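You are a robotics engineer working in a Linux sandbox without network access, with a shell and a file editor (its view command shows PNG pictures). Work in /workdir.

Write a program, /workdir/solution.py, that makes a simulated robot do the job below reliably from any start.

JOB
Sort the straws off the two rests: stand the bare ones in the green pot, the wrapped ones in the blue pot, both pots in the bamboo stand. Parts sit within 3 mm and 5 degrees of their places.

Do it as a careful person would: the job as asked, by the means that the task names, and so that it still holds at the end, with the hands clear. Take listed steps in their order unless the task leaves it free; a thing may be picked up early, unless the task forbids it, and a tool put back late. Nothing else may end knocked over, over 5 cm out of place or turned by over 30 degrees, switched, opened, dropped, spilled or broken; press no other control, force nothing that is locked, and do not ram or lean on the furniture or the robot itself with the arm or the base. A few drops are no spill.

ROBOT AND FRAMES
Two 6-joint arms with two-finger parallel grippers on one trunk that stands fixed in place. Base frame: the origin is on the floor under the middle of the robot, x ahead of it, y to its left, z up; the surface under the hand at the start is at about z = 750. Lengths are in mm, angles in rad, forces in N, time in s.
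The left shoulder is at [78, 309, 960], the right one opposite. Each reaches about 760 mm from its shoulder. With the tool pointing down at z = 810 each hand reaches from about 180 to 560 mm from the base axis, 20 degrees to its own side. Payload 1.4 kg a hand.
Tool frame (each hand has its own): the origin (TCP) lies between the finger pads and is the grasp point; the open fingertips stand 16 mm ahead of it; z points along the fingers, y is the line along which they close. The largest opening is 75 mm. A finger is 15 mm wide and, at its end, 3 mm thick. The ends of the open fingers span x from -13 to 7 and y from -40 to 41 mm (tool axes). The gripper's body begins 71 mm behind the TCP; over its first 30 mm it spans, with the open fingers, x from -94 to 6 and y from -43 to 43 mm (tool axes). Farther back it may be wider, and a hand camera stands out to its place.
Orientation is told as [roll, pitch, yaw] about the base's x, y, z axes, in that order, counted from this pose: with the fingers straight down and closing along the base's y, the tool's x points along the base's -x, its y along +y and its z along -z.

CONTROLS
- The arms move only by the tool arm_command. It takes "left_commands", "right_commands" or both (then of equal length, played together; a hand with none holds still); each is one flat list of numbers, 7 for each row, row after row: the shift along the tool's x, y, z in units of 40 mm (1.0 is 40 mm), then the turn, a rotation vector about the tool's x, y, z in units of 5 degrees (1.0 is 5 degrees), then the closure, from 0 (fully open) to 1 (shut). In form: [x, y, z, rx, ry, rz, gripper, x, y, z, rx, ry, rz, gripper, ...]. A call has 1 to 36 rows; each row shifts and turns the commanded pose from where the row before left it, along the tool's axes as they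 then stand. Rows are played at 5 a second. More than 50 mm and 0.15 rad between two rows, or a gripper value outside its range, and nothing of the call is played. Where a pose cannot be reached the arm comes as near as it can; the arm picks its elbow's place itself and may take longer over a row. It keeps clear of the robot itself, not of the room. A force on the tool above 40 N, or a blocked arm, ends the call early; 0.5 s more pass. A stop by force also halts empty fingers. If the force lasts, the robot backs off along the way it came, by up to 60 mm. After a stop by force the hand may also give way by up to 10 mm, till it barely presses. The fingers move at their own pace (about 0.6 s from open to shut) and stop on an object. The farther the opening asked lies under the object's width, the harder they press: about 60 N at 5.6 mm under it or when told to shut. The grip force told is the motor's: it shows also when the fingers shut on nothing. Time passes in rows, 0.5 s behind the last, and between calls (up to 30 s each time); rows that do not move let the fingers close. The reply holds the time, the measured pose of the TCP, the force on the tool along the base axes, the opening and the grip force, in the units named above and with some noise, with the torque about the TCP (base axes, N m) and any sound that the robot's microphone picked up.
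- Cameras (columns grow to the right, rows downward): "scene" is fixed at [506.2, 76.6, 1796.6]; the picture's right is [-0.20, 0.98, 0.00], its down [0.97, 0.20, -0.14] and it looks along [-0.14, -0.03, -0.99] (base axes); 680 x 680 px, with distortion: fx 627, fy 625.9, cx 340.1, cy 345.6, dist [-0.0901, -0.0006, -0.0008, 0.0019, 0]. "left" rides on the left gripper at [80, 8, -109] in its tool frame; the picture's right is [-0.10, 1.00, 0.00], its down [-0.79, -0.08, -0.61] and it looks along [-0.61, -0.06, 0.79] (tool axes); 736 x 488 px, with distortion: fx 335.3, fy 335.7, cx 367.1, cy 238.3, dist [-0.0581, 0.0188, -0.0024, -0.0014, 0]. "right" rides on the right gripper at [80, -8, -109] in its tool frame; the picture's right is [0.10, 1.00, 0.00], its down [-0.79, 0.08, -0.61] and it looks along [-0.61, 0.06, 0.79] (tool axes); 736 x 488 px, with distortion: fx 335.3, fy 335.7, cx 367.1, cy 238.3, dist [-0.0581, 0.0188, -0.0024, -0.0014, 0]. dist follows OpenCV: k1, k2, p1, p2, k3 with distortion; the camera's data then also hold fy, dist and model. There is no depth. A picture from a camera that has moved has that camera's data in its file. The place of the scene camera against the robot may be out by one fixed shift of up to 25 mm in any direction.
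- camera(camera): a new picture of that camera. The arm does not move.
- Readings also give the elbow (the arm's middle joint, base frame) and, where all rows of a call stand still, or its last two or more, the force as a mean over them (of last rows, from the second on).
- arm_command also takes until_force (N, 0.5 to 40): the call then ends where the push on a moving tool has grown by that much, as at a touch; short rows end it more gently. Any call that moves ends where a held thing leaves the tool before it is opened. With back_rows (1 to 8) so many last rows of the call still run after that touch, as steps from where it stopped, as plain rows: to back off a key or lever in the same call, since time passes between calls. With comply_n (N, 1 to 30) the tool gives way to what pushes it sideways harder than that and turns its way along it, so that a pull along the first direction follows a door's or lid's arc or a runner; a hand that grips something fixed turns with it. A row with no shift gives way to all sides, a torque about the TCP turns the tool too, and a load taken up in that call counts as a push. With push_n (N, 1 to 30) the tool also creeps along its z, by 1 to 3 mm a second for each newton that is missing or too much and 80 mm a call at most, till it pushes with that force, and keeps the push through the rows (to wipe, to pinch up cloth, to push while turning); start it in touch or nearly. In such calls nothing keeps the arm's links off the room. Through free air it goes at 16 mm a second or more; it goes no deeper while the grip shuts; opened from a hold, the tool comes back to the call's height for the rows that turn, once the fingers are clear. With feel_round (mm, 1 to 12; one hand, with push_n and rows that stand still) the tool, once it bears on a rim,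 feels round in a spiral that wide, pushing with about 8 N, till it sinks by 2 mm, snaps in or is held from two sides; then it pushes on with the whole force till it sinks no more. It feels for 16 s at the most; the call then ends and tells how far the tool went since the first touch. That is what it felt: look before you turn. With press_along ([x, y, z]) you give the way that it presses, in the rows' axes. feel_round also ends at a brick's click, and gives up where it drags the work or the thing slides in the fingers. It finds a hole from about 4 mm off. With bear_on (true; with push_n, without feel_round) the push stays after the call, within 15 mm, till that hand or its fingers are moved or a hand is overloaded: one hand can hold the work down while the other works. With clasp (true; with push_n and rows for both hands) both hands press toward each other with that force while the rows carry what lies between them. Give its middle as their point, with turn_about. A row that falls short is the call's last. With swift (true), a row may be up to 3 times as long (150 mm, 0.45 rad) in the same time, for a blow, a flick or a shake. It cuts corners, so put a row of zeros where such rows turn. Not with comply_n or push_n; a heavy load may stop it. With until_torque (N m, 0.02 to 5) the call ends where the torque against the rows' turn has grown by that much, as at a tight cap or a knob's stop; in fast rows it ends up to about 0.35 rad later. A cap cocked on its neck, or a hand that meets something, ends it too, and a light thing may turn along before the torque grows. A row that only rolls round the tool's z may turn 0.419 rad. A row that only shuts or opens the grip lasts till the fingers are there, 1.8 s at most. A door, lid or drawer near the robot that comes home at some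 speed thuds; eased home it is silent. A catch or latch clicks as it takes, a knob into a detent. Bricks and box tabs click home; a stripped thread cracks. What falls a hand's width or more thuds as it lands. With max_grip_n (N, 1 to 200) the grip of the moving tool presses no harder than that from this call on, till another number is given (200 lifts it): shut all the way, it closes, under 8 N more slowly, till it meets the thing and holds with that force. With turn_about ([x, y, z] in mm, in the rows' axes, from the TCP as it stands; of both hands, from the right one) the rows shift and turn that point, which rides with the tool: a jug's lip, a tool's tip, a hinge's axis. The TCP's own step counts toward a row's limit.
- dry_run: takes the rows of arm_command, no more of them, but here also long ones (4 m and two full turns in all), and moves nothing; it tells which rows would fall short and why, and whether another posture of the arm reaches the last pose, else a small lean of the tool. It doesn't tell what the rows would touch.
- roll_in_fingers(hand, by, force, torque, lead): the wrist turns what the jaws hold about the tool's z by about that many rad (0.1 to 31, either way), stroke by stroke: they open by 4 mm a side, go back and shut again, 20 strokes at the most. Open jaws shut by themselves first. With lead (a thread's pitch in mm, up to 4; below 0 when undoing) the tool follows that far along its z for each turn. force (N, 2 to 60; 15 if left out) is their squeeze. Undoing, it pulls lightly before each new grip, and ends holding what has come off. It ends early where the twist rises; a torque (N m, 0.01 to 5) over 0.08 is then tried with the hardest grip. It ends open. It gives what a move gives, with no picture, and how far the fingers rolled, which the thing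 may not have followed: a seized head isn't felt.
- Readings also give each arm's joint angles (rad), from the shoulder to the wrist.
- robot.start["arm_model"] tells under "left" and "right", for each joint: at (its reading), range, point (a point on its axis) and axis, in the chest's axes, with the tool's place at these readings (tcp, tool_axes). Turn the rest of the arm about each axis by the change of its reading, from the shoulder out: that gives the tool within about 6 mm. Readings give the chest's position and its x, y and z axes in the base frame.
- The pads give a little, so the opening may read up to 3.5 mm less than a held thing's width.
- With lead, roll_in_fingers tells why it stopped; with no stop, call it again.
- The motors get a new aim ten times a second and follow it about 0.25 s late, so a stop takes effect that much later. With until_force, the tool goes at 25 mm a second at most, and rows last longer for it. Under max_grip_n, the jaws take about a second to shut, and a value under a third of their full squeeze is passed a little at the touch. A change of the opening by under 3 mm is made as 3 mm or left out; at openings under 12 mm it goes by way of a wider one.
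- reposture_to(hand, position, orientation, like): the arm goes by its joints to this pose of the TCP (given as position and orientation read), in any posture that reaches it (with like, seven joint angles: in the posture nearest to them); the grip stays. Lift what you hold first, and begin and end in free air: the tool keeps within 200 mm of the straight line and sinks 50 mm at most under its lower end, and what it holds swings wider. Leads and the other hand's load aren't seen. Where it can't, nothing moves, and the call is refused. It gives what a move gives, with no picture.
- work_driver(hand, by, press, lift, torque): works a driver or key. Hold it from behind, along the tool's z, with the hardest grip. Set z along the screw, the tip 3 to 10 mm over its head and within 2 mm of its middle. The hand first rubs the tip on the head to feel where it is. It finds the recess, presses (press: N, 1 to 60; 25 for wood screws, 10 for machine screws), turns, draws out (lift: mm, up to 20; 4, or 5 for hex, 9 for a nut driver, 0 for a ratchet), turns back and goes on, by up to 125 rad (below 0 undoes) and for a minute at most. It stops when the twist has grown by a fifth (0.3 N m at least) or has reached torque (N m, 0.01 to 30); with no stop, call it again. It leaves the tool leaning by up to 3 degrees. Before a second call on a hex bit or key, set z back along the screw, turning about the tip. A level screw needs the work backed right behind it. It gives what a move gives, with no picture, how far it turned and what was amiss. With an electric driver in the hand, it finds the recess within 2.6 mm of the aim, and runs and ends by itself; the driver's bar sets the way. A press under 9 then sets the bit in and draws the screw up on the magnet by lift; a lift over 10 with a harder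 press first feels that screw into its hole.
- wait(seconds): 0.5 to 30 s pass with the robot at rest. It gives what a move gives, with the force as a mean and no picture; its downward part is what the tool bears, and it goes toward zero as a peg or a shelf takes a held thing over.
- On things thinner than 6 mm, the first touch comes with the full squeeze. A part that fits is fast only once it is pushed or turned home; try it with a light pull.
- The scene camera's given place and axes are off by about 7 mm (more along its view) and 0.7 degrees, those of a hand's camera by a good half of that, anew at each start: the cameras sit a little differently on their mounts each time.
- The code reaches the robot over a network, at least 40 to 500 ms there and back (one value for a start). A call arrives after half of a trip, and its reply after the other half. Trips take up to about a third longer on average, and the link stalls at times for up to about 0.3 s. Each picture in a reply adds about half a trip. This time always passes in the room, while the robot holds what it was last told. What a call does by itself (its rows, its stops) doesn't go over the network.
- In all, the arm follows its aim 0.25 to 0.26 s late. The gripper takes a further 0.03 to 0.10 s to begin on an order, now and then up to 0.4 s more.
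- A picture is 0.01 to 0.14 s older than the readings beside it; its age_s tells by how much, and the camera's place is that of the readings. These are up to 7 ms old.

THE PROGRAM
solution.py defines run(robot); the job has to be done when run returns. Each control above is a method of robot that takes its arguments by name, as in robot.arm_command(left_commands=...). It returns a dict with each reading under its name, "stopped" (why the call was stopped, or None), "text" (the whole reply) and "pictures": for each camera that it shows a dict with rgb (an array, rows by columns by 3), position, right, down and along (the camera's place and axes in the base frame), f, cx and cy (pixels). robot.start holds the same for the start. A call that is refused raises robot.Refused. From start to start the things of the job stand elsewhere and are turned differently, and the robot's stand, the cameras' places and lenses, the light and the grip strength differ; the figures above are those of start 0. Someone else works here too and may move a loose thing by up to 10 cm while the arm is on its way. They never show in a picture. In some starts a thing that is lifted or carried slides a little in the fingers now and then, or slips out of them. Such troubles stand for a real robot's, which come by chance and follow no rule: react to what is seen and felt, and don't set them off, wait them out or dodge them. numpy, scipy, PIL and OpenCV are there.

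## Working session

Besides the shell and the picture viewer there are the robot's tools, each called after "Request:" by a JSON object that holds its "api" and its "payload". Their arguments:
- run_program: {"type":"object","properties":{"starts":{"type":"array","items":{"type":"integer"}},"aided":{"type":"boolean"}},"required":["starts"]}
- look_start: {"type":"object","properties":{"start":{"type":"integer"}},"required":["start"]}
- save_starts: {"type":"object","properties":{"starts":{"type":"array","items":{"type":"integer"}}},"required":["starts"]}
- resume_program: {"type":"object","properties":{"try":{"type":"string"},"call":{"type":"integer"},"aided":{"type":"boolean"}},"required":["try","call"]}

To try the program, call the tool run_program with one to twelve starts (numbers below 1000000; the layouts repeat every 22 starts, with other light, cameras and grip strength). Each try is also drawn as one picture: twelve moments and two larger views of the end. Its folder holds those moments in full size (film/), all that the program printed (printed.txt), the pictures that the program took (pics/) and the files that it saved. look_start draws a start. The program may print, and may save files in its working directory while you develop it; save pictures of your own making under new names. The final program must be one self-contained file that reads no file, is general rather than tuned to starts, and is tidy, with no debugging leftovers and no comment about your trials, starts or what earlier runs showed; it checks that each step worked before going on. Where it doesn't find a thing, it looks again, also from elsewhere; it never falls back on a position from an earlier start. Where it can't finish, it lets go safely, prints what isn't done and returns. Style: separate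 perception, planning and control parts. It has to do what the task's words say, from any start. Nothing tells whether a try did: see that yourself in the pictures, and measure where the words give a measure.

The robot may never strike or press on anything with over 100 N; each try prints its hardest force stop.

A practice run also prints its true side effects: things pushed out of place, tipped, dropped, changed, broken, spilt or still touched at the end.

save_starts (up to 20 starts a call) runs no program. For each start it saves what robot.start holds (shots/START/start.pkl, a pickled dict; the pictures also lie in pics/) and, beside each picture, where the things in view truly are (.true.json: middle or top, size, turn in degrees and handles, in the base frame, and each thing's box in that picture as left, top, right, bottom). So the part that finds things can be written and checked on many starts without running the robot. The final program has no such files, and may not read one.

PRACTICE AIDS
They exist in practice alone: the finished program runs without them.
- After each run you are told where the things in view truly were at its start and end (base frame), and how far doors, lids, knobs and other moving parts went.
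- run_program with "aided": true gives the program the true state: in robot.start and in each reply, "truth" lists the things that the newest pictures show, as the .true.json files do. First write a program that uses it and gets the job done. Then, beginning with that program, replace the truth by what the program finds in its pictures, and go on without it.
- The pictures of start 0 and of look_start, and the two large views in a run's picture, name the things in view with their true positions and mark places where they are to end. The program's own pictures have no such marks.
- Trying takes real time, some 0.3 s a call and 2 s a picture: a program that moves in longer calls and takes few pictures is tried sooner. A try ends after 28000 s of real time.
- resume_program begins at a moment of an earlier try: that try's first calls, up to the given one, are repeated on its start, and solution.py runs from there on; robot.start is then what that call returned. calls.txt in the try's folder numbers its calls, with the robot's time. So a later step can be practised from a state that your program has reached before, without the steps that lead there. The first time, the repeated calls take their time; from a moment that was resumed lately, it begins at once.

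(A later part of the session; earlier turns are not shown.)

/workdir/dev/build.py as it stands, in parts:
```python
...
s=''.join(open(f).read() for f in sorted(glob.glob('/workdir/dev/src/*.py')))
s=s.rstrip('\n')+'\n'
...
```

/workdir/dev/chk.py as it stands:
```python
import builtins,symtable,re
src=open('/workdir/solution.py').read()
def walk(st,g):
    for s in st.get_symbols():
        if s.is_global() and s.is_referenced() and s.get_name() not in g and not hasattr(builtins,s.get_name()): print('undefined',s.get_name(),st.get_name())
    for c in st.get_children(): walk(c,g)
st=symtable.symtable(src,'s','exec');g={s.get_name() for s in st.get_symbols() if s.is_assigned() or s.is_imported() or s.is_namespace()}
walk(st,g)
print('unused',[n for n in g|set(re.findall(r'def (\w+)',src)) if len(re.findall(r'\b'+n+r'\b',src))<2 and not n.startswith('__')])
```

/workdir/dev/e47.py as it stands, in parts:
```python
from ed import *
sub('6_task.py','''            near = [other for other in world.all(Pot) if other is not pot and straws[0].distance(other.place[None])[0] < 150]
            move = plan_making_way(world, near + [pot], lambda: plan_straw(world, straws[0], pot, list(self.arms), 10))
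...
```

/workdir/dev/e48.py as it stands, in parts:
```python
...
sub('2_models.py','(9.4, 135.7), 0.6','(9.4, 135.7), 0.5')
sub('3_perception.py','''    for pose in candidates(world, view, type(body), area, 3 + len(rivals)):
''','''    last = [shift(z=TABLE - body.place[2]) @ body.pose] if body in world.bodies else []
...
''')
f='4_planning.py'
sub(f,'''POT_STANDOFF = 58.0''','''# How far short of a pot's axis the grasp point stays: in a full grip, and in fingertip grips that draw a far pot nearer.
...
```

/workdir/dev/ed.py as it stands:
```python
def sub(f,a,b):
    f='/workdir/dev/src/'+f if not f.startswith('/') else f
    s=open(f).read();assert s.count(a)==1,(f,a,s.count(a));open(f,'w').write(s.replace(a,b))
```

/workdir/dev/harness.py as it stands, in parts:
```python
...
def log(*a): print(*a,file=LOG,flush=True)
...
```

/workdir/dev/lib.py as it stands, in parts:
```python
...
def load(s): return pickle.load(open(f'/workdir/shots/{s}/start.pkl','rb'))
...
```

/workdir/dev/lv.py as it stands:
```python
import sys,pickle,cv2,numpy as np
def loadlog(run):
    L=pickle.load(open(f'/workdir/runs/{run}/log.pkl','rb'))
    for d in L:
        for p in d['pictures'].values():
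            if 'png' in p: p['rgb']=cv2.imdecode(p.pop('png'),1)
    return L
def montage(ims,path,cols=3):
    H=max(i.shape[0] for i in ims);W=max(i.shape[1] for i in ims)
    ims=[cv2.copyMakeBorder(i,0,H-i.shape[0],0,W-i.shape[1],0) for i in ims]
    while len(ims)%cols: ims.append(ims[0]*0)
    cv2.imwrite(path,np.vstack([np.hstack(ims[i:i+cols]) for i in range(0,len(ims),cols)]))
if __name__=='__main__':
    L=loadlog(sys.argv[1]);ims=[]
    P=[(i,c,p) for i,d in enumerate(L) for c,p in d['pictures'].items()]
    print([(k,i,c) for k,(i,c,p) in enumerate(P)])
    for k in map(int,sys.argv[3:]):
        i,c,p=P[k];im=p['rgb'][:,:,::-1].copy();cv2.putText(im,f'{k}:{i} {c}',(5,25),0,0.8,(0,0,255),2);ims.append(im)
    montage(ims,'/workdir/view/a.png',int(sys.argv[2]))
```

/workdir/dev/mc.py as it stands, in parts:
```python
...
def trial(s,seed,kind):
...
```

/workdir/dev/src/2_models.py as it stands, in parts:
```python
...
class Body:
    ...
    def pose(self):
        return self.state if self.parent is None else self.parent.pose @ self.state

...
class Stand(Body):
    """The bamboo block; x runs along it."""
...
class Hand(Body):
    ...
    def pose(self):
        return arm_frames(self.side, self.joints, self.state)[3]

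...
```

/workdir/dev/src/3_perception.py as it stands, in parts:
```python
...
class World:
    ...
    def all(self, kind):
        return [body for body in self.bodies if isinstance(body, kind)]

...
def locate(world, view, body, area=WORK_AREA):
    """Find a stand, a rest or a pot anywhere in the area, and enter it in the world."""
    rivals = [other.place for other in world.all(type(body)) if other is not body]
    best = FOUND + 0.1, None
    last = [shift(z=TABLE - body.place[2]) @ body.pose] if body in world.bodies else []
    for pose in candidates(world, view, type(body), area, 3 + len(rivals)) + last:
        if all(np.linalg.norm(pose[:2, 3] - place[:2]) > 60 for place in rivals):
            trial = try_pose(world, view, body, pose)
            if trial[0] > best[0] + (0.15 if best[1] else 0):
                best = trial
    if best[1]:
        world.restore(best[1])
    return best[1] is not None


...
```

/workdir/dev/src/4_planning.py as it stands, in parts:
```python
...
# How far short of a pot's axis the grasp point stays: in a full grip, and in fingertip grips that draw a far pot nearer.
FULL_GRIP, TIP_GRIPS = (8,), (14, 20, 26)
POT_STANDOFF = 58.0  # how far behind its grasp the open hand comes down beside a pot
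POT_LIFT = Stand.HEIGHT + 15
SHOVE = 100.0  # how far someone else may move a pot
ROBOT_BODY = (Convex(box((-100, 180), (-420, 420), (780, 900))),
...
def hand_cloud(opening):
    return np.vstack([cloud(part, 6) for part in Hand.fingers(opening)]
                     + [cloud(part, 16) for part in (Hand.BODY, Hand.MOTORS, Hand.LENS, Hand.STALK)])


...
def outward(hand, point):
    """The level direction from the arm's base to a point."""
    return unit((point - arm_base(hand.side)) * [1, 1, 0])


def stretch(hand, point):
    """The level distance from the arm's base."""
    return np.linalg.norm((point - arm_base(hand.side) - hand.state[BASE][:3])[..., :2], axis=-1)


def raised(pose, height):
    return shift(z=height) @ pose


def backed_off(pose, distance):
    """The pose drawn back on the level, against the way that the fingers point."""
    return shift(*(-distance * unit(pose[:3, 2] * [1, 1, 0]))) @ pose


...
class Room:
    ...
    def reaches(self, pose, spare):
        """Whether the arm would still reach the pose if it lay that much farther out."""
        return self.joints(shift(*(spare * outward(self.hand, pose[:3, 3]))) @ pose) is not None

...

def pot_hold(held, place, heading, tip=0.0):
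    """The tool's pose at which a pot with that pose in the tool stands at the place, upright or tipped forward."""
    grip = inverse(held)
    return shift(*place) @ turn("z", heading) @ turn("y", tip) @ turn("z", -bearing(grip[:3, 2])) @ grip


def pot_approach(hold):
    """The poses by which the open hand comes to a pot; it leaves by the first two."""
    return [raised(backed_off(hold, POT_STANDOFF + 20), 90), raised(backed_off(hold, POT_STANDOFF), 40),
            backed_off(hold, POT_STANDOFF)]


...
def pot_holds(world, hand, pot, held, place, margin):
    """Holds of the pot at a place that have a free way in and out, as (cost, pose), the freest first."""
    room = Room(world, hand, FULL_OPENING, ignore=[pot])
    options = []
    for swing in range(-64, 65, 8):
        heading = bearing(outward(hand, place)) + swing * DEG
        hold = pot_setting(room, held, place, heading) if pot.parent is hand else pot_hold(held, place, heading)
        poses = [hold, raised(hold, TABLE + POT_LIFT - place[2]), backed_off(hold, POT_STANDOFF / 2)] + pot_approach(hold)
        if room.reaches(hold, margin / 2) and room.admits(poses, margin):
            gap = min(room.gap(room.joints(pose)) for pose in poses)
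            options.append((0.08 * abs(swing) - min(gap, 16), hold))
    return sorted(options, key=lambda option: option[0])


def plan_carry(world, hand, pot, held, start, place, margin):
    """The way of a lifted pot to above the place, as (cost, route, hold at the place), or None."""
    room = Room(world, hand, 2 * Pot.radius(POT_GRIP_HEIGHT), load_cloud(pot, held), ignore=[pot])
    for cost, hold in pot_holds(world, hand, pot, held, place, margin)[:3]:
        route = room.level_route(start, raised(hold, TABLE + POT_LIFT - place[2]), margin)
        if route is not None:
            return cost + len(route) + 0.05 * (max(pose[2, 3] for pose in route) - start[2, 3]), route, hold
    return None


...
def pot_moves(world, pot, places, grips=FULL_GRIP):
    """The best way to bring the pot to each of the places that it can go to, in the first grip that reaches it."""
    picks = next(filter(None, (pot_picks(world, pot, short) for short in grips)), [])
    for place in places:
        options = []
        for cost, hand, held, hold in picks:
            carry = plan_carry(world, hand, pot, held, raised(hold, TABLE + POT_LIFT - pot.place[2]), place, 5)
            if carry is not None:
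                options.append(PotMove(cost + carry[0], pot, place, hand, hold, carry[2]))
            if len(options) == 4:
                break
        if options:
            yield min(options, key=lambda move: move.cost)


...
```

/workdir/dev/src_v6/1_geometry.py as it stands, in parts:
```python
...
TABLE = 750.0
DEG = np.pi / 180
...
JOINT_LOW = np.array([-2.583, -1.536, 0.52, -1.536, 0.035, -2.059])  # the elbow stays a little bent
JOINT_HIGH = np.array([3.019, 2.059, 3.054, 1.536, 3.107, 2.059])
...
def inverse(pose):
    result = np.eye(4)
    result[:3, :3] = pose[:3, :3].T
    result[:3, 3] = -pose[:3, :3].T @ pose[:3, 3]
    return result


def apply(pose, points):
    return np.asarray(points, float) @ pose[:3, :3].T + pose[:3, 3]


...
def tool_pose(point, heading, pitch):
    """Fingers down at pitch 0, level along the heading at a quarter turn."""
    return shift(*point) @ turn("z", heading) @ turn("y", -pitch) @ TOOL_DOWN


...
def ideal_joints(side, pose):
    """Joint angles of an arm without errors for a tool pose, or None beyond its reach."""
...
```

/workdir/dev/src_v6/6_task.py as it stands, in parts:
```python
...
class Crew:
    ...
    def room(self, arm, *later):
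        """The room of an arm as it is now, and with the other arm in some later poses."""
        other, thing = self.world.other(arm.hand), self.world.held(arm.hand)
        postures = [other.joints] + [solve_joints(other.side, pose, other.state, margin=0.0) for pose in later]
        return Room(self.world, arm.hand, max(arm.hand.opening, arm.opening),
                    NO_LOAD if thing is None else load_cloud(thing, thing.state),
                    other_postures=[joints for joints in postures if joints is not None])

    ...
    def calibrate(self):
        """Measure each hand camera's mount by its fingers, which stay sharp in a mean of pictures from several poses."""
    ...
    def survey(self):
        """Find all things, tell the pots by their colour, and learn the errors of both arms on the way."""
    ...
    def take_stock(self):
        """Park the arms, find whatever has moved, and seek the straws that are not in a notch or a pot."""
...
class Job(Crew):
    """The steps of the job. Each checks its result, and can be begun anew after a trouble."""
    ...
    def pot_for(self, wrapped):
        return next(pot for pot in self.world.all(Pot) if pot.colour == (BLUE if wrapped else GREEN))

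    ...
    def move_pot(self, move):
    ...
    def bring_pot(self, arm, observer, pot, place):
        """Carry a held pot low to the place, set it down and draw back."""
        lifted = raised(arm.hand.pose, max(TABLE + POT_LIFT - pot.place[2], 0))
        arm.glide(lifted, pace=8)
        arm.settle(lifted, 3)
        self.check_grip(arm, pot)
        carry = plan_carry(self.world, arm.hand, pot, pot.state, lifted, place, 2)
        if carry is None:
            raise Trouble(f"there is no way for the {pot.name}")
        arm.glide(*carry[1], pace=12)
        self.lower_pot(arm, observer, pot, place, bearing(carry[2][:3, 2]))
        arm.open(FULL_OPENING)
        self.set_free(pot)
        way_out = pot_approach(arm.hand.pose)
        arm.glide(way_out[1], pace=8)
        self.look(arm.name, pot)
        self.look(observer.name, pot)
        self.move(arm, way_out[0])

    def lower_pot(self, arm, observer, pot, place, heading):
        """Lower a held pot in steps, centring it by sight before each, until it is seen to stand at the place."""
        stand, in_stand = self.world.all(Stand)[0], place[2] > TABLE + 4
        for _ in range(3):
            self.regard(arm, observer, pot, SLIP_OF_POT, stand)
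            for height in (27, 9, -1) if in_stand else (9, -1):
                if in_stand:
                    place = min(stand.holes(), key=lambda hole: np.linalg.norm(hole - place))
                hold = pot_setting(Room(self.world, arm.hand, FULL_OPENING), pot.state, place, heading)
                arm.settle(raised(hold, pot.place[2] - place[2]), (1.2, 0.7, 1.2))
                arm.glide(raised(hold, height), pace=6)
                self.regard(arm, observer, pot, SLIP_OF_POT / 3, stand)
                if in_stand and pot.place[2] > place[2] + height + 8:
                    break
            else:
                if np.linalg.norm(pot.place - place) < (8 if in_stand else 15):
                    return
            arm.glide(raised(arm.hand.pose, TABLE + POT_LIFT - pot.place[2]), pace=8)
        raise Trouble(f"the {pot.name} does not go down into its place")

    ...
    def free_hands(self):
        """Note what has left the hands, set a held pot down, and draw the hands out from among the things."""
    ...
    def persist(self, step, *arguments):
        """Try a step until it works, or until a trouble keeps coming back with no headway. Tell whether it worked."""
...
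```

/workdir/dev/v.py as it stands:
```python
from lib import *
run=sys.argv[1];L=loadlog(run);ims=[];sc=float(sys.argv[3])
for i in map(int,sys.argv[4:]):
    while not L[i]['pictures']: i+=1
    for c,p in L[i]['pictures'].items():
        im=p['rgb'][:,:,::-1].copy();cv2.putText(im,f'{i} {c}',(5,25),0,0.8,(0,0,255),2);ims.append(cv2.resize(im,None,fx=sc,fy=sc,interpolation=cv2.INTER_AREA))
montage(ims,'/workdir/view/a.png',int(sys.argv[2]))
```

```bash
cd /workdir/dev; export OMP_NUM_THREADS=1 OPENBLAS_NUM_THREADS=1
cat > t42.py <<'E'
from lib import *
d=load(0);print([(j['range']) for j in d['arm_model']['left']['joints']] if 'joints' in d['arm_model']['left'] else d['arm_model']['left'])
for low in (0.58,0.46,0.36):
  for h in (86,96,106,120):
    row=[]
    for pitch in (70,74,78,82,86,90,94):
        r=max([r for r in range(700,800) if (j:=ideal_joints(1,tool_pose([60+r,300,TABLE+h],0,pitch*DEG))) is not None and j[2]>low and (j>JOINT_LOW+.06)[[0,1,3,4,5]].all() and (j<JOINT_HIGH-.06).all()],default=0)
        row.append('%d:%d(%.0f)'%(pitch,r,apply(tool_pose([0,0,h],0,pitch*DEG),hand_cloud(75))[:,2].min()))
    print(low,h,*row)
E
python t42.py
```

```text
{'at': [-0.45675, 0.08709, 0.0, 1.76662, 1.28543, 1.57987, -0.45117], 'range': [[-2.58309, 3.01942], [-1.53589, 2.05949], [0.0, 0.0], [0.03491, 3.05433], [-1.53589, 1.53589], [0.03491, 3.10669], [-2.05949, 2.05949]], 'point': [[60.0, 300.0, -40.9], [78.0, 308.8, 0.0], [78.0, 308.8, 0.0], [98.6, 318.9, 263.0], [324.7, 430.1, 252.2], [360.3, 447.6, 178.3], [324.8, 430.5, 142.9]], 'axis': [[0.0, 0.0, -1.0], [-0.4411, 0.8975, 0.0], [0.0, 0.0, 0.0], [-0.4411, 0.8975, 0.0], [-0.4411, 0.8975, 0.0], [0.8975, 0.4411, 0.0024], [0.0019, -0.0092, 1.0]], 'slides': [False, False, False, False, False, False, False], 'tcp':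 [280.6, 431.5, 12.0], 'tool_axes': [[-1.0, -0.0057, 0.0018], [-0.0057, 0.9999, 0.0092], [-0.0019, 0.0092, -1.0]]}
0.58 86 70:739(30) 74:747(20) 78:753(10) 82:758(1) 86:761(-8) 90:762(-17) 94:762(-25)
0.58 96 70:739(40) 74:747(30) 78:754(20) 82:759(11) 86:762(2) 90:764(-7) 94:764(-15)
0.58 106 70:739(50) 74:747(40) 78:754(30) 82:759(21) 86:763(12) 90:765(3) 94:765(-5)
0.58 120 70:738(64) 74:747(54) 78:754(44) 82:760(35) 86:764(26) 90:767(17) 94:767(9)
0.46 86 70:743(30) 74:751(20) 78:758(10) 82:762(1) 86:765(-8) 90:767(-17) 94:766(-25)
0.46 96 70:743(40) 74:751(30) 78:758(20) 82:763(11) 86:766(2) 90:768(-7) 94:768(-15)
0.46 106 70:743(50) 74:751(40) 78:758(30) 82:764(21) 86:767(12) 90:769(3) 94:770(-5)
0.46 120 70:742(64) 74:751(54) 78:759(44) 82:764(35) 86:768(26) 90:771(17) 94:772(9)
0.36 86 70:746(30) 74:753(20) 78:760(10) 82:765(1) 86:768(-8) 90:769(-17) 94:768(-25)
0.36 96 70:745(40) 74:754(30) 78:760(20) 82:765(11) 86:769(2) 90:770(-7) 94:770(-15)
0.36 106 70:745(50) 74:754(40) 78:761(30) 82:766(21) 86:770(12) 90:772(3) 94:772(-5)
0.36 120 70:744(64) 74:753(54) 78:761(44) 82:766(35) 86:771(26) 90:773(17) 94:774(9)
```

```bash
cd /workdir/dev; cat build.py; cat h_inj.py | tail -5; cat harness.py > h_tip.py; cat >> h_tip.py <<'E'
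def inject(tap):
    def work(s):
        s.calibrate();s.survey();w=s.world
        for short,pot,hand in ((26,s.pot_for(True),w.hands['left']),(32,s.pot_for(False),w.hands['right'])):
            home=pot.place.copy();far=home+outward(hand,home)*(750+short-stretch(hand,home))
            for place in (far,home):
                m=next(pot_moves(w,pot,[place],(short,)),None)
                log('TIP',short,place,m and (m.hand.name,np.arccos(-m.hold[2,2])/DEG))
                if m: s.persist(s.move_pot,m)
        return []
    Job.work=work
E
python build.py h_tip.py
```

```text
import glob,sys
s=''.join(open(f).read() for f in sorted(glob.glob('/workdir/dev/src/*.py')))
s=s.rstrip('\n')+'\n'
for x in sys.argv[1:]: s+='\n\n'+open('/workdir/dev/'+x).read()
open('/workdir/solution.py','w').write(s)
    wrap(Job,'sort',before=sorting)
    def moving(s,m):
        st['pot']+=1
        if st['pot']==2: nudge(m.pot,rng.uniform(15,50),0)
    wrap(Job,'move_pot',before=moving)
```

Request:
{"api": "run_program", "payload": {"starts": [9,15], "aided": true}}

```text
start 9: the program ran to its end; ended at 436 s after 188 calls; force stops 0; side effects: none; picture: runs/016_start9/film.png
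truly, at the start (base frame, mm): green paper pot middle [623.0, -72.0, 824.0], turned 38.0 degrees; bare straw middle [471.0, 280.0, 771.0], turned -89.0 degrees; bare straw middle [462.0, 373.0, 771.0], turned -89.0 degrees; bare straw middle [488.0, -294.0, 771.0], turned -119.0 degrees; bare straw middle [443.0, -375.0, 771.0], turned -119.0 degrees; bare straw middle [462.0, 218.0, 771.0], turned -89.0 degrees; bare straw middle [482.0, -326.0, 771.0], turned -119.0 degrees; bare straw middle [456.0, 311.0, 771.0], turned -89.0 degrees; blue paper pot middle [683.0, 71.0, 824.0], turned 164.0 degrees; sleeved straw middle [468.0, 342.0, 772.0], turned -89.0 degrees; sleeved straw middle [441.0, -410.0, 772.0], turned -119.0 degrees; sleeved straw middle [464.0, 249.0, 772.0], turned -89.0 degrees; sleeved straw middle [516.0, -274.0, 772.0], turned -119.0 degrees; sleeved straw middle [467.0, -353.0, 772.0], turned -119.0 degrees; straw rest middle [464.0, 296.0, 761.0], turned -89.0 degrees; straw rest middle [472.0, -338.0, 761.0], turned -119.0 degrees
truly, at the end (base frame, mm): green paper pot middle [623.0, -72.0, 824.0], turned 38.0 degrees; bare straw middle [471.0, 280.0, 771.0], turned -89.0 degrees; bare straw middle [462.0, 373.0, 771.0], turned -89.0 degrees; bare straw middle [488.0, -294.0, 771.0], turned -119.0 degrees; bare straw middle [443.0, -375.0, 771.0], turned -119.0 degrees; bare straw middle [462.0, 218.0, 771.0], turned -89.0 degrees; bare straw middle [482.0, -326.0, 771.0], turned -119.0 degrees; bare straw middle [456.0, 311.0, 771.0], turned -89.0 degrees; blue paper pot middle [862.0, -11.0, 784.0], turned -122.0 degrees; sleeved straw middle [468.0, 342.0, 772.0], turned -89.0 degrees; sleeved straw middle [441.0, -410.0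, 772.0], turned -119.0 degrees; sleeved straw middle [464.0, 249.0, 772.0], turned -89.0 degrees; sleeved straw middle [516.0, -274.0, 772.0], turned -119.0 degrees; sleeved straw middle [467.0, -353.0, 772.0], turned -119.0 degrees; straw rest middle [472.0, -338.0, 761.0], turned -119.0 degrees; straw rest middle [464.0, 296.0, 761.0], turned -89.0 degrees
Trouble: the left arm stopped: stopped in row 12 (left hand): the held thing left the tool; the commanded pose is now the measured one
Trouble: the grasp of the blue pot failed
Trouble: the blue pot cannot be found
Trouble: the blue pot cannot be found
Trouble: the blue pot cannot be found
Trouble: the blue pot cannot be found
Trouble: the blue pot cannot be found
Trouble: the blue pot cannot be found
Done.

start 15: the program ran to its end; ended at 407 s after 168 calls; force stops 0; side effects: none; picture: runs/016_start15/film.png
truly, at the start (base frame, mm): green paper pot middle [647.0, -70.0, 824.0], turned -51.0 degrees; bare straw middle [489.0, 233.0, 771.0], turned -90.0 degrees; bare straw middle [484.0, 326.0, 771.0], turned -90.0 degrees; bare straw middle [446.0, -270.0, 771.0], turned -93.0 degrees; bare straw middle [441.0, -363.0, 771.0], turned -93.0 degrees; bare straw middle [478.0, 171.0, 771.0], turned -90.0 degrees; bare straw middle [454.0, -302.0, 771.0], turned -93.0 degrees; bare straw middle [475.0, 264.0, 771.0], turned -90.0 degrees; blue paper pot middle [670.0, 71.0, 824.0], turned 2.0 degrees; sleeved straw middle [489.0, 295.0, 772.0], turned -90.0 degrees; sleeved straw middle [454.0, -395.0, 772.0], turned -93.0 degrees; sleeved straw middle [481.0, 202.0, 772.0], turned -90.0 degrees; sleeved straw middle [462.0, -240.0, 772.0], turned -93.0 degrees; sleeved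 straw middle [453.0, -333.0, 772.0], turned -93.0 degrees; straw rest middle [451.0, -317.0, 761.0], turned -93.0 degrees; straw rest middle [483.0, 249.0, 761.0], turned -90.0 degrees
truly, at the end (base frame, mm): green paper pot middle [666.0, -39.0, 824.0], turned -75.0 degrees; bare straw middle [489.0, 233.0, 771.0], turned -90.0 degrees; bare straw middle [484.0, 326.0, 771.0], turned -90.0 degrees; bare straw middle [446.0, -270.0, 771.0], turned -93.0 degrees; bare straw middle [441.0, -363.0, 771.0], turned -93.0 degrees; bare straw middle [478.0, 171.0, 771.0], turned -90.0 degrees; bare straw middle [454.0, -302.0, 771.0], turned -93.0 degrees; bare straw middle [475.0, 264.0, 771.0], turned -90.0 degrees; blue paper pot middle [670.0, 71.0, 824.0], turned 53.0 degrees; sleeved straw middle [489.0, 295.0, 772.0], turned -90.0 degrees; sleeved straw middle [454.0, -395.0, 772.0], turned -93.0 degrees; sleeved straw middle [481.0, 202.0, 772.0], turned -90.0 degrees; sleeved straw middle [462.0, -240.0, 772.0], turned -93.0 degrees; sleeved straw middle [453.0, -333.0, 772.0], turned -93.0 degrees; straw rest middle [451.0, -317.0, 761.0], turned -93.0 degrees
Trouble: the grasp of the green pot failed
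Trouble: the grasp of the green pot failed
Trouble: the grasp of the green pot failed
Trouble: the grasp of the green pot failed
Done.
```

```bash
cd /workdir/dev; for r in 016_start9 016_start15; do grep -v "probe\|cand\|found" /workdir/runs/$r/dev.txt | cut -c1-170 | head -70; echo; done
```

```text
TIP 26 [794.6  40.4 750. ] ('left', np.float64(78.0))
POT 33 blue pot left [794.6  40.4 750. ]
  36 left blue_pot=1.00 true-est [-5.5 -6.9 -0.2] tilt 0/0.0
  38 left blue_pot=1.00 true-est [-5.3 -7.1 -0.2] tilt 0/0.0
  40 left blue_pot=0.98 true-est [-5.1 -7.2 -0.2] tilt 0/0.0
  shut 48 59.3 3.7
   # 51 stopped in row 12 (left hand): the held thing left the tool; the commanded pose is now the measured one ['stopped in row 12 (left hand): the held thing left the t
TROUBLE 51 the left arm stopped: stopped in row 12 (left hand): the held thing left the tool; the commanded pose is now the measured one
RECOVER 51
STOCK 53
  stray 60 bare straw [872.  -48.  753.4] False true-est [-384.  -246.    17.6] tilt 90/90.0
  stock 12 {False: 0, True: 0}
POT 60 blue pot left [794.6  40.4 750. ]
  63 left  true-est [ 29.  516.2  -0.2] tilt 0/0.0
  65 left  true-est [ 29.  516.3  -0.2] tilt 0/0.0
  67 left  true-est [ 29.4 515.9  -0.2] tilt 0/0.0
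  shut 71 0.0 12.0
TROUBLE 71 the grasp of the blue pot failed
RECOVER 71
STOCK 72
RECOVER 93
STOCK 93
RECOVER 112
STOCK 112
TIP 26 [688.5  77.9 750. ] ('right', np.float64(67.0))
RECOVER 131
STOCK 131
TIP 32 [786.8  -1.  750. ] ('left', np.float64(78.0))
RECOVER 150
STOCK 150
TIP 32 [629.8 -65.6 750. ] ('right', np.float64(64.0))
RECOVER 169
STOCK 169
RECOVER 188
cpu 67 calls 188

TIP 26 [796.2  19.7 750. ] ('left', np.float64(78.0))
POT 33 blue pot left [796.2  19.7 750. ]
  36 left blue_pot=1.00 bare_straw=0.00 true-est [-1.9  3.8 -0.2] tilt 0/0.0
  38 left blue_pot=0.97 bare_straw=0.00 true-est [-1.9  3.8 -0.2] tilt 0/0.0
  40 left blue_pot=0.98 true-est [-1.9  3.8 -0.2] tilt 0/0.0
  shut 51 59.5 3.8
  56 right *blue_pot=1.00 stand=1.00 bare_straw=0.00 true-est [-1.   5.5 -0.9] tilt 0/0.5
  63 right *blue_pot=1.00 stand=1.00 true-est [-1.1  4.3 -0.6] tilt 1/0.8
  66 right *blue_pot=1.00 stand=0.96 true-est [-1.   5.5 -2.1] tilt 1/0.7
  69 left blue_pot=0.97 true-est [-1.7  4.7 -0.6] tilt 0/0.2
  70 right bare_straw=0.00 blue_pot=1.00 true-est [-1.4  4.5 -0.6] tilt 0/0.2
  placed [ 2.2 -1.2  0.4]
TIP 26 [672.  67. 750.] ('left', np.float64(82.0))
POT 71 blue pot left [672.  67. 750.]
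  74 left blue_pot=1.00 true-est [-1.7  4.1 -0.5] tilt 0/0.2
  76 left blue_pot=1.00 true-est [-1.9  3.8 -0.3] tilt 0/0.1
  78 left blue_pot=0.97 true-est [-2.   3.4 -0.3] tilt 0/0.2
  shut 87 59.5 4.2
  92 right *blue_pot=1.00 stand=1.00 bare_straw=0.41 true-est [-1.9  2.9  0.4] tilt 7/7.1
  95 right *blue_pot=1.00 stand=1.00 bare_straw=0.36 true-est [-1.8  2.6  0.1] tilt 7/7.0
  98 right *blue_pot=1.00 stand=1.00 bare_straw=0.27 true-est [-1.3  2.6  0.5] tilt 8/7.1
  101 left blue_pot=1.00 true-est [-1.8  3.4 -0.6] tilt 0/0.2
  102 right blue_pot=1.00 true-est [-1.3  3.2 -0.4] tilt 0/0.1
  placed [-0.7  0.8  0.2]
TIP 32 [791.4 -18.1 750. ] ('right', np.float64(78.0))
POT 103 green pot right [791.4 -18.1 750. ]
  106 right green_pot=1.00 bare_straw=0.00 bare_straw=0.00 true-est [-1.3  3.2 -0.2] tilt 0/0.0
  108 right green_pot=1.00 bare_straw=0.00 true-est [-1.2  3.2 -0.2] tilt 0/0.0
  110 right green_pot=1.00 true-est [-1.3  3.2 -0.2] tilt 0/0.0
  shut 114 0.0 0.0
TROUBLE 114 the grasp of the green pot failed
RECOVER 114
STOCK 116
  stock 12 {False: 0, True: 0}
POT 119 green pot right [791.4 -18.1 750. ]
  122 right bare_straw=0.00 bare_straw=0.00 green_pot=1.00 true-est [-1.2  2.9 -0.2] tilt 0/0.0
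  124 right bare_straw=0.00 green_pot=0.94 true-est [-1.1  2.8 -0.2] tilt 0/0.0
  126 right green_pot=0.98 true-est [-1.2  2.8 -0.2] tilt 0/0.0
  shut 130 0.0 11.5
TROUBLE 130 the grasp of the green pot failed
RECOVER 130
STOCK 131
  stock 12 {False: 0, True: 0}
POT 134 green pot right [791.4 -18.1 750. ]
  137 right bare_straw=0.00 bare_straw=0.00 green_pot=1.00 true-est [-0.4  3.7 -0.2] tilt 0/0.0
  139 right bare_straw=0.00 green_pot=1.00 true-est [-0.5  3.7 -0.2] tilt 0/0.0
  141 right green_pot=0.98 true-est [-0.5  3.7 -0.2] tilt 0/0.0
  shut 149 0.0 0.0
TROUBLE 149 the grasp of the green pot failed
TIP 32 [648.3 -73.2 750. ] ('right', np.float64(64.0))
RECOVER 149
STOCK 150
  stock 12 {False: 0, True: 0}
POT 153 green pot right [648.3 -73.2 750. ]
  156 right green_pot=1.00 true-est [ 0.4  3.5 -0.2] tilt 0/0.0
  158 right green_pot=0.98 true-est [ 0.4  3.6 -0.2] tilt 0/0.0
  160 right green_pot=0.98 true-est [ 0.5  3.6 -0.2] tilt 0/0.0
  shut 164 0.0 0.1
TROUBLE 164 the grasp of the green pot failed
RECOVER 164
cpu 52 calls 168
```

```bash
cd /workdir/dev; grep -n "found\|RECOVER\|probe" /workdir/runs/016_start9/dev.txt | head -20;  python v.py 016_start9 3 0.55 40 54 63 67 72
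```

```text
1:  found stand [466.  -30.5 750. ]
2:  found rest [ 491.8 -340.   750. ]
3:  found rest [484.4 293.9 750. ]
4:  found pot [702.6  67.1 750. ]
5:  found pot [643.1 -76.3 750. ]
14:RECOVER 51
16:  found blue pot [ 594.1 -588.3  750. ]
28:RECOVER 71
30:TROUBLE 93 the blue pot cannot be found
31:RECOVER 93
33:TROUBLE 112 the blue pot cannot be found
34:RECOVER 112
36:TROUBLE 131 the blue pot cannot be found
38:RECOVER 131
40:TROUBLE 150 the blue pot cannot be found
42:RECOVER 150
44:TROUBLE 169 the blue pot cannot be found
46:RECOVER 169
48:TROUBLE 188 the blue pot cannot be found
49:RECOVER 188
```

View /workdir/view/a.png

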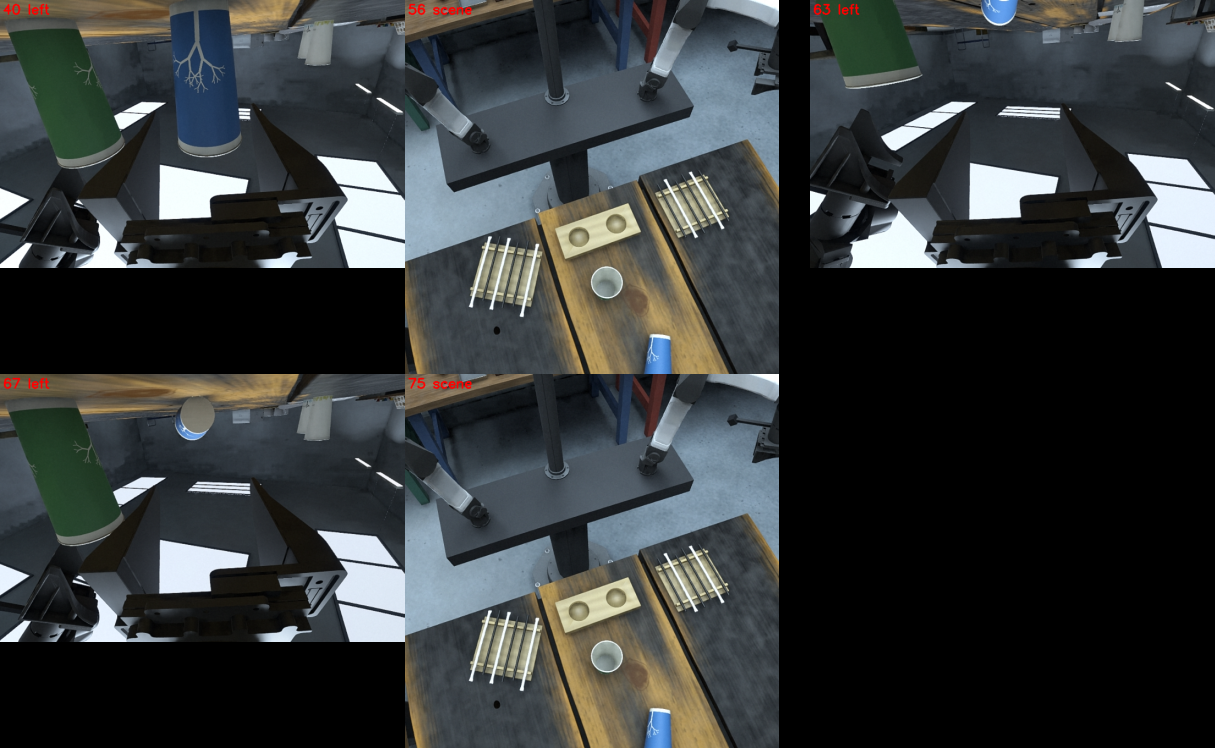

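```bash
cd /workdir/dev; export OMP_NUM_THREADS=1 OPENBLAS_NUM_THREADS=1
cat > e49.py <<'E'
from ed import *
f='4_planning.py'
sub(f,'(14, 20, 26)','(13, 18, 22)')
sub(f,'''POT_LIFT = Stand.HEIGHT + 15
''','')
sub(f,'''def pot_hold(held, place''','''def carry_height(*places):
    """The height of a pot's foot on its way: just above the table, or above the stand if one of the places is there."""
    return TABLE + 15 + (Stand.HEIGHT if max(place[2] for place in places) > TABLE + 4 else 0)


def pot_hold(held, place''')
sub(f,'''        poses = [hold, raised(hold, TABLE + POT_LIFT - place[2]), backed_off(hold, POT_STANDOFF / 2)] + pot_approach(hold)
        if room.reaches(hold, margin / 2) and''','''        poses = [hold, raised(hold, TABLE + 45 - place[2]), backed_off(hold, POT_STANDOFF / 2)] + pot_approach(hold)
        if room.reaches(hold, 0 if inverse(held)[0, 3] < -12 else margin / 2) and''')
sub(f,'''raised(hold, TABLE + POT_LIFT - place[2]), margin)''','''raised(hold, carry_height(place) - place[2]), margin)''')
sub(f,'''raised(hold, TABLE + POT_LIFT - pot.place[2]), place, 5)''','''raised(hold, carry_height(pot.place, place) - pot.place[2]), place, 5)''')
f='6_task.py'
sub(f,'''max(TABLE + POT_LIFT - pot.place[2], 0))''','''max(carry_height(pot.place, place) - pot.place[2], 0))''')
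sub(f,'''raised(arm.hand.pose, TABLE + POT_LIFT - pot.place[2])''','''raised(arm.hand.pose, carry_height(place) - pot.place[2])''')
f='3_perception.py'
sub(f,'''            if trial[0] > best[0] + (0.15 if best[1] else 0):
''','''            afar = last and np.linalg.norm(pose[:3, 3] - last[0][:3, 3]) > 150  # that needs stronger evidence
            if trial[0] > best[0] + (0.15 if best[1] else 0) + (0.2 if afar else 0):
''')
E
python e49.py; grep -n "POT_LIFT" src/*.py; sed -n '/^def pot_holds/,/^def plan_carry/p' src/4_planning.py
```

```text
def pot_holds(world, hand, pot, held, place, margin):
    """Holds of the pot at a place that have a free way in and out, as (cost, pose), the freest first."""
    room = Room(world, hand, FULL_OPENING, ignore=[pot])
    options = []
    for swing in range(-64, 65, 8):
        heading = bearing(outward(hand, place)) + swing * DEG
        hold = pot_setting(room, held, place, heading) if pot.parent is hand else pot_hold(held, place, heading)
        poses = [hold, raised(hold, TABLE + 45 - place[2]), backed_off(hold, POT_STANDOFF / 2)] + pot_approach(hold)
        if room.reaches(hold, 0 if inverse(held)[0, 3] < -12 else margin / 2) and room.admits(poses, margin):
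            gap = min(room.gap(room.joints(pose)) for pose in poses)
            options.append((0.08 * abs(swing) - min(gap, 16), hold))
    return sorted(options, key=lambda option: option[0])


def plan_carry(world, hand, pot, held, start, place, margin):
```

```bash
cd /workdir/dev; export OMP_NUM_THREADS=1 OPENBLAS_NUM_THREADS=1
cat > e50.py <<'E'
from ed import *
f='4_planning.py'
sub(f,'''raised(hold, TABLE + 45 - place[2]), backed''','''raised(hold, Stand.HEIGHT + 12), backed''')
sub(f,'''0 if inverse(held)[0, 3] < -12 else margin / 2''','''margin / 3''')
E
python e50.py
cat harness.py > h_tip.py; cat >> h_tip.py <<'E'
def inject(tap):
    def work(s):
        s.calibrate();s.survey();w=s.world
        for short,pot,hand in ((22,s.pot_for(True),w.hands['left']),(18,s.pot_for(False),w.hands['right'])):
            home=pot.place.copy();far=home+outward(hand,home)*(750+short-stretch(hand,home))
            for place in (far,home):
                m=next(pot_moves(w,pot,[place],(short,)),None)
                log('TIP',short,place,m and (m.hand.name,np.arccos(-m.hold[2,2])/DEG))
                if m:
                    try: s.move_pot(m)
                    except Trouble: s.free_hands();s.take_stock()
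        return []
    Job.work=work
E
python build.py h_tip.py
```

```text
(no output)
```

Request:
{"api": "run_program", "payload": {"starts": [9,15,14,21], "aided": true}}

```text
start 9: the program ran to its end; ended at 224 s after 103 calls; force stops 0; side effects: none; picture: runs/017_start9/film.png
truly, at the start (base frame, mm): green paper pot middle [623.0, -72.0, 824.0], turned 38.0 degrees; bare straw middle [471.0, 280.0, 771.0], turned -89.0 degrees; bare straw middle [462.0, 373.0, 771.0], turned -89.0 degrees; bare straw middle [488.0, -294.0, 771.0], turned -119.0 degrees; bare straw middle [443.0, -375.0, 771.0], turned -119.0 degrees; bare straw middle [462.0, 218.0, 771.0], turned -89.0 degrees; bare straw middle [482.0, -326.0, 771.0], turned -119.0 degrees; bare straw middle [456.0, 311.0, 771.0], turned -89.0 degrees; blue paper pot middle [683.0, 71.0, 824.0], turned 164.0 degrees; sleeved straw middle [468.0, 342.0, 772.0], turned -89.0 degrees; sleeved straw middle [441.0, -410.0, 772.0], turned -119.0 degrees; sleeved straw middle [464.0, 249.0, 772.0], turned -89.0 degrees; sleeved straw middle [516.0, -274.0, 772.0], turned -119.0 degrees; sleeved straw middle [467.0, -353.0, 772.0], turned -119.0 degrees; straw rest middle [464.0, 296.0, 761.0], turned -89.0 degrees; straw rest middle [472.0, -338.0, 761.0], turned -119.0 degrees
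truly, at the end (base frame, mm): green paper pot middle [567.0, -34.0, 824.0], turned 40.0 degrees; bare straw middle [471.0, 280.0, 771.0], turned -89.0 degrees; bare straw middle [462.0, 373.0, 771.0], turned -89.0 degrees; bare straw middle [488.0, -294.0, 771.0], turned -119.0 degrees; bare straw middle [443.0, -375.0, 771.0], turned -119.0 degrees; bare straw middle [462.0, 218.0, 771.0], turned -89.0 degrees; bare straw middle [482.0, -326.0, 771.0], turned -119.0 degrees; bare straw middle [456.0, 311.0, 771.0], turned -89.0 degrees; blue paper pot middle [683.0, 70.0, 824.0], turned 166.0 degrees; sleeved straw middle [468.0, 342.0, 772.0], turned -89.0 degrees; sleeved straw middle [441.0, -410.0, 772.0], turned -119.0 degrees; sleeved straw middle [464.0, 249.0, 772.0], turned -89.0 degrees; sleeved straw middle [516.0, -274.0, 772.0], turned -119.0 degrees; sleeved straw middle [467.0, -353.0, 772.0], turned -119.0 degrees; straw rest middle [472.0, -338.0, 761.0], turned -119.0 degrees; straw rest middle [464.0, 296.0, 761.0], turned -89.0 degrees
Done.

start 15: the program ran to its end; ended at 347 s after 170 calls; force stops 0; side effects: none; picture: runs/017_start15/film.png
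truly, at the start (base frame, mm): green paper pot middle [647.0, -70.0, 824.0], turned -51.0 degrees; bare straw middle [489.0, 233.0, 771.0], turned -90.0 degrees; bare straw middle [484.0, 326.0, 771.0], turned -90.0 degrees; bare straw middle [446.0, -270.0, 771.0], turned -93.0 degrees; bare straw middle [441.0, -363.0, 771.0], turned -93.0 degrees; bare straw middle [478.0, 171.0, 771.0], turned -90.0 degrees; bare straw middle [454.0, -302.0, 771.0], turned -93.0 degrees; bare straw middle [475.0, 264.0, 771.0], turned -90.0 degrees; blue paper pot middle [670.0, 71.0, 824.0], turned 2.0 degrees; sleeved straw middle [489.0, 295.0, 772.0], turned -90.0 degrees; sleeved straw middle [454.0, -395.0, 772.0], turned -93.0 degrees; sleeved straw middle [481.0, 202.0, 772.0], turned -90.0 degrees; sleeved straw middle [462.0, -240.0, 772.0], turned -93.0 degrees; sleeved straw middle [453.0, -333.0, 772.0], turned -93.0 degrees; straw rest middle [451.0, -317.0, 761.0], turned -93.0 degrees; straw rest middle [483.0, 249.0, 761.0], turned -90.0 degrees
truly, at the end (base frame, mm): green paper pot middle [646.0, -69.0, 824.0], turned -50.0 degrees; bare straw middle [489.0, 233.0, 771.0], turned -90.0 degrees; bare straw middle [484.0, 326.0, 771.0], turned -90.0 degrees; bare straw middle [446.0, -270.0, 771.0], turned -93.0 degrees; bare straw middle [441.0, -363.0, 771.0], turned -93.0 degrees; bare straw middle [478.0, 171.0, 771.0], turned -90.0 degrees; bare straw middle [454.0, -302.0, 771.0], turned -93.0 degrees; bare straw middle [475.0, 264.0, 771.0], turned -90.0 degrees; blue paper pot middle [670.0, 69.0, 824.0], turned -1.0 degrees; sleeved straw middle [489.0, 295.0, 772.0], turned -90.0 degrees; sleeved straw middle [454.0, -395.0, 772.0], turned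 -93.0 degrees; sleeved straw middle [481.0, 202.0, 772.0], turned -90.0 degrees; sleeved straw middle [462.0, -240.0, 772.0], turned -93.0 degrees; sleeved straw middle [453.0, -333.0, 772.0], turned -93.0 degrees; straw rest middle [451.0, -317.0, 761.0], turned -93.0 degrees
Done.

start 14: the program ran to its end; ended at 245 s after 111 calls; force stops 0; side effects: none; picture: runs/017_start14/film.png
truly, at the start (base frame, mm): green paper pot middle [643.0, -100.0, 824.0], turned -30.0 degrees; bare straw middle [478.0, 282.0, 771.0], turned -85.0 degrees; bare straw middle [463.0, 374.0, 771.0], turned -85.0 degrees; bare straw middle [470.0, -249.0, 771.0], turned -102.0 degrees; bare straw middle [450.0, -340.0, 771.0], turned -102.0 degrees; bare straw middle [473.0, 219.0, 771.0], turned -85.0 degrees; bare straw middle [473.0, -281.0, 771.0], turned -102.0 degrees; bare straw middle [461.0, 311.0, 771.0], turned -85.0 degrees; blue paper pot middle [621.0, 52.0, 824.0], turned 13.0 degrees; sleeved straw middle [471.0, 343.0, 772.0], turned -85.0 degrees; sleeved straw middle [458.0, -373.0, 772.0], turned -102.0 degrees; sleeved straw middle [473.0, 250.0, 772.0], turned -85.0 degrees; sleeved straw middle [491.0, -221.0, 772.0], turned -102.0 degrees; sleeved straw middle [467.0, -311.0, 772.0], turned -102.0 degrees; straw rest middle [467.0, -296.0, 761.0], turned -102.0 degrees; straw rest middle [470.0, 297.0, 761.0], turned -85.0 degrees
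truly, at the end (base frame, mm): green paper pot middle [643.0, -101.0, 824.0], turned -30.0 degrees; bare straw middle [478.0, 282.0, 771.0], turned -85.0 degrees; bare straw middle [463.0, 374.0, 771.0], turned -85.0 degrees; bare straw middle [470.0, -249.0, 771.0], turned -102.0 degrees; bare straw middle [450.0, -340.0, 771.0], turned -102.0 degrees; bare straw middle [473.0, 219.0, 771.0], turned -85.0 degrees; bare straw middle [473.0, -281.0, 771.0], turned -102.0 degrees; bare straw middle [461.0, 311.0, 771.0], turned -85.0 degrees; blue paper pot middle [695.0, 87.0, 824.0], turned 12.0 degrees; sleeved straw middle [471.0, 343.0, 772.0], turned -85.0 degrees; sleeved straw middle [458.0, -373.0, 772.0], turned -102.0 degrees; sleeved straw middle [473.0, 250.0, 772.0], turned -85.0 degrees; sleeved straw middle [491.0, -221.0, 772.0], turned -102.0 degrees; sleeved straw middle [467.0, -311.0, 772.0], turned -102.0 degrees; straw rest middle [467.0, -296.0, 761.0], turned -102.0 degrees; straw rest middle [470.0, 297.0, 761.0], turned -85.0 degrees
Done.

start 21: the program ran to its end; ended at 228 s after 131 calls; force stops 0; side effects: none; picture: runs/017_start21/film.png
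truly, at the start (base frame, mm): green paper pot middle [648.0, -99.0, 824.0], turned 165.0 degrees; bare straw middle [458.0, 199.0, 771.0], turned -91.0 degrees; bare straw middle [452.0, 292.0, 771.0], turned -91.0 degrees; bare straw middle [485.0, -277.0, 771.0], turned -83.0 degrees; bare straw middle [496.0, -370.0, 771.0], turned -83.0 degrees; bare straw middle [446.0, 137.0, 772.0], turned -91.0 degrees; bare straw middle [498.0, -307.0, 771.0], turned -83.0 degrees; bare straw middle [444.0, 230.0, 771.0], turned -91.0 degrees; blue paper pot middle [680.0, 35.0, 824.0], turned 110.0 degrees; sleeved straw middle [457.0, 261.0, 772.0], turned -91.0 degrees; sleeved straw middle [514.0, -399.0, 772.0], turned -83.0 degrees; sleeved straw middle [450.0, 168.0, 772.0], turned -91.0 degrees; sleeved straw middle [496.0, -245.0, 772.0], turned -83.0 degrees; sleeved straw middle [502.0, -338.0, 772.0], turned -83.0 degrees; straw rest middle [451.0, 214.0, 761.0], turned -91.0 degrees; straw rest middle [497.0, -323.0, 761.0], turned -83.0 degrees
truly, at the end (base frame, mm): green paper pot middle [648.0, -99.0, 824.0], turned 166.0 degrees; bare straw middle [458.0, 199.0, 771.0], turned -91.0 degrees; bare straw middle [452.0, 292.0, 771.0], turned -91.0 degrees; bare straw middle [485.0, -277.0, 771.0], turned -83.0 degrees; bare straw middle [496.0, -370.0, 771.0], turned -83.0 degrees; bare straw middle [446.0, 137.0, 772.0], turned -91.0 degrees; bare straw middle [498.0, -307.0, 771.0], turned -83.0 degrees; bare straw middle [444.0, 230.0, 771.0], turned -91.0 degrees; blue paper pot middle [681.0, 34.0, 824.0], turned 118.0 degrees; sleeved straw middle [457.0, 261.0, 772.0], turned -91.0 degrees; sleeved straw middle [514.0, -399.0, 772.0], turned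 -83.0 degrees; sleeved straw middle [450.0, 168.0, 772.0], turned -91.0 degrees; sleeved straw middle [496.0, -245.0, 772.0], turned -83.0 degrees; sleeved straw middle [502.0, -338.0, 772.0], turned -83.0 degrees; straw rest middle [497.0, -323.0, 761.0], turned -83.0 degrees
Done.
```

```bash
cd /workdir/dev; for r in 017_start9 017_start15 017_start14 017_start21; do grep -v "probe\|cand" /workdir/runs/$r/dev.txt | grep "TIP\|shut\|TROUBLE\|placed\|\*\|found [bg]" | sed 's/np.float64//; s/stand=[0-9.]*//; s/[a-z]*_straw=[0-9.]*//g' | cut -c1-120 | head -40; echo; done
```

```text
TIP 22 [790.9  41.9 750. ] ('left', (78.0))
TROUBLE 37 the green pot is not where it was
  found green pot [571.8 -28.7 750. ]
TIP 22 [688.1  78.2 750. ] ('left', (70.0))
  shut 51 58.8 4.9
  56 right *blue_pot=1.00  true-est [-4.9 -7.1 -0.7] tilt 0/0.3
  62 right *blue_pot=1.00  true-est [-5.5 -7.4 -0.6] tilt 0/0.2
  65 right *blue_pot=1.00  true-est [-5.2 -7.3 -0.2] tilt 0/0.1
  placed [-0.2 -0.9  0.2]
TIP 18 [742.4  62.3 750. ] None
TIP 18 [571.6 -28.3 750. ] ('right', (64.0))
  shut 82 62.2 3.6
  87 left  *green_pot=1.00 true-est [-5.1 -6.6 -0. ] tilt 0/0.2
  92 left  *green_pot=1.00 true-est [-6.  -6.6  0.2] tilt 1/0.3
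  96 left  *green_pot=1.00 true-est [-5.6 -5.9  0.3] tilt 0/0.3
  placed [1.  0.5 0.3]

TIP 22 [793.2  20.6 750. ] ('left', (78.0))
  shut 44 63.3 2.4
  49 right *blue_pot=1.00   true-est [1.3 4.6 2.4] tilt 1/1.6
  56 right *blue_pot=1.00  true-est [ 0.5  4.1 -0.4] tilt 0/0.6
  63 right *blue_pot=1.00  true-est [ 0.2  3.2 -0.4] tilt 0/0.2
  placed [ 1.2 -0.2  0.7]
TIP 22 [671.5  67.  750. ] ('left', (82.0))
  shut 79 62.6 4.5
  84 right  *blue_pot=1.00  true-est [-1.2  1.8 -0.5] tilt 1/0.9
  89 right   *blue_pot=1.00  true-est [-1.   2.  -0.7] tilt 0/0.3
  92 right  *blue_pot=1.00  true-est [-1.4  2.  -0.5] tilt 0/0.3
  placed [ 0.1 -0.3  0.3]
TIP 18 [778.4 -22.8 750. ] ('right', (78.0))
  shut 111 62.3 4.2
  115 left *green_pot=0.89   true-est [ 0.5  2.9 -0.2] tilt 1/1.2
  118 left *green_pot=0.90   true-est [2.6 4.7 7. ] tilt 3/0.9
TROUBLE 118 the right arm cannot reach its goal
  123 left  *green_pot=0.93  true-est [-1.2  6.4  0.5] tilt 3/1.9
  130 left  *green_pot=0.90  true-est [-1.   5.5  1. ] tilt 1/0.0
  133 left  *green_pot=0.89  true-est [-1.3  5.8  0.6] tilt 1/0.4
TIP 18 [647.6 -73.3 750. ] ('right', (64.0))
  shut 151 62.6 1.2
  156 left *green_pot=1.00   true-est [-1.3  3.7 -0.5] tilt 0/0.6
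  159 left *green_pot=1.00   true-est [-1.   4.2 -0.5] tilt 0/0.6
  162 left *green_pot=1.00   true-est [-1.2  4.5 -0.6] tilt 1/0.1
  placed [-0.3 -0.4  0.5]

TIP 22 [760.1  -9.3 750. ] None
TIP 22 [615.4  54.6 750. ] ('left', (64.0))
  shut 47 59.5 7.4
  51 right *blue_pot=1.00   true-est [ 5.5 -1.9  0.3] tilt 1/0.6
  58 right *blue_pot=1.00  true-est [ 5.4 -2.   0.4] tilt 0/0.3
  65 right *blue_pot=1.00   true-est [ 6.2 -2.4  0.2] tilt 1/0.5
  placed [-1.9  0.8  0.6]
TIP 18 [798.7 -40.6 750. ] ('right', (82.0))
TROUBLE 75 the blue pot is not where it was
  found blue pot [689.6  90.4 750. ]
TIP 18 [637.9 -97.1 750. ] ('right', (67.0))
  shut 92 62.5 4.5
  97 left *green_pot=1.00   true-est [ 5.4 -2.9 -0.5] tilt 0/0.3
  100 left *green_pot=1.00   true-est [ 4.6 -2.8 -0.1] tilt 0/0.4
  103 left *green_pot=1.00   true-est [ 5.  -3.  -0.3] tilt 0/0.3
  placed [ 0.3 -0.4  0.1]

TIP 22 [768.  -5. 750.] ('left', (78.0))
  shut 43 59.5 4.8
  48 right *blue_pot=0.98   true-est [-0.9  3.2 -1.8] tilt 1/0.6
  53 right *blue_pot=1.00   true-est [-1.   2.7 -0.5] tilt 1/0.2
  56 right *blue_pot=1.00  true-est [-0.5  3.  -1.4] tilt 1/0.2
  placed [-0.3 -0.1  0.3]
TIP 22 [681.4  32.3 750. ] ('left', (78.0))
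  shut 78 61.4 2.4
  83 right *blue_pot=1.00   true-est [-1.1  1.7 -0.4] tilt 0/0.4
  90 right *blue_pot=1.00   true-est [-1.4  2.4 -0.4] tilt 0/0.1
  96 right *blue_pot=1.00   true-est [-1.1  2.7 -0.5] tilt 0/0.2
  placed [0.8 0.5 0.4]
TIP 18 [784.6 -55.  750. ] None
TIP 18 [ 648.9 -100.9  750. ] ('right', (64.0))
  shut 112 62.1 2.4
  117 left *green_pot=1.00   true-est [-0.5  0.9 -0.7] tilt 0/0.5
  120 left *green_pot=0.96   true-est [-0.6  1.7 -0.2] tilt 0/0.2
  123 left *green_pot=0.98   true-est [-0.3  1.4 -0.3] tilt 0/0.1
  placed [0.5 0.6 0.4]
```

```bash
cd /workdir/dev; python build.py harness.py; python chk.py
```

```text
undefined inject run
unused ['sys']
```

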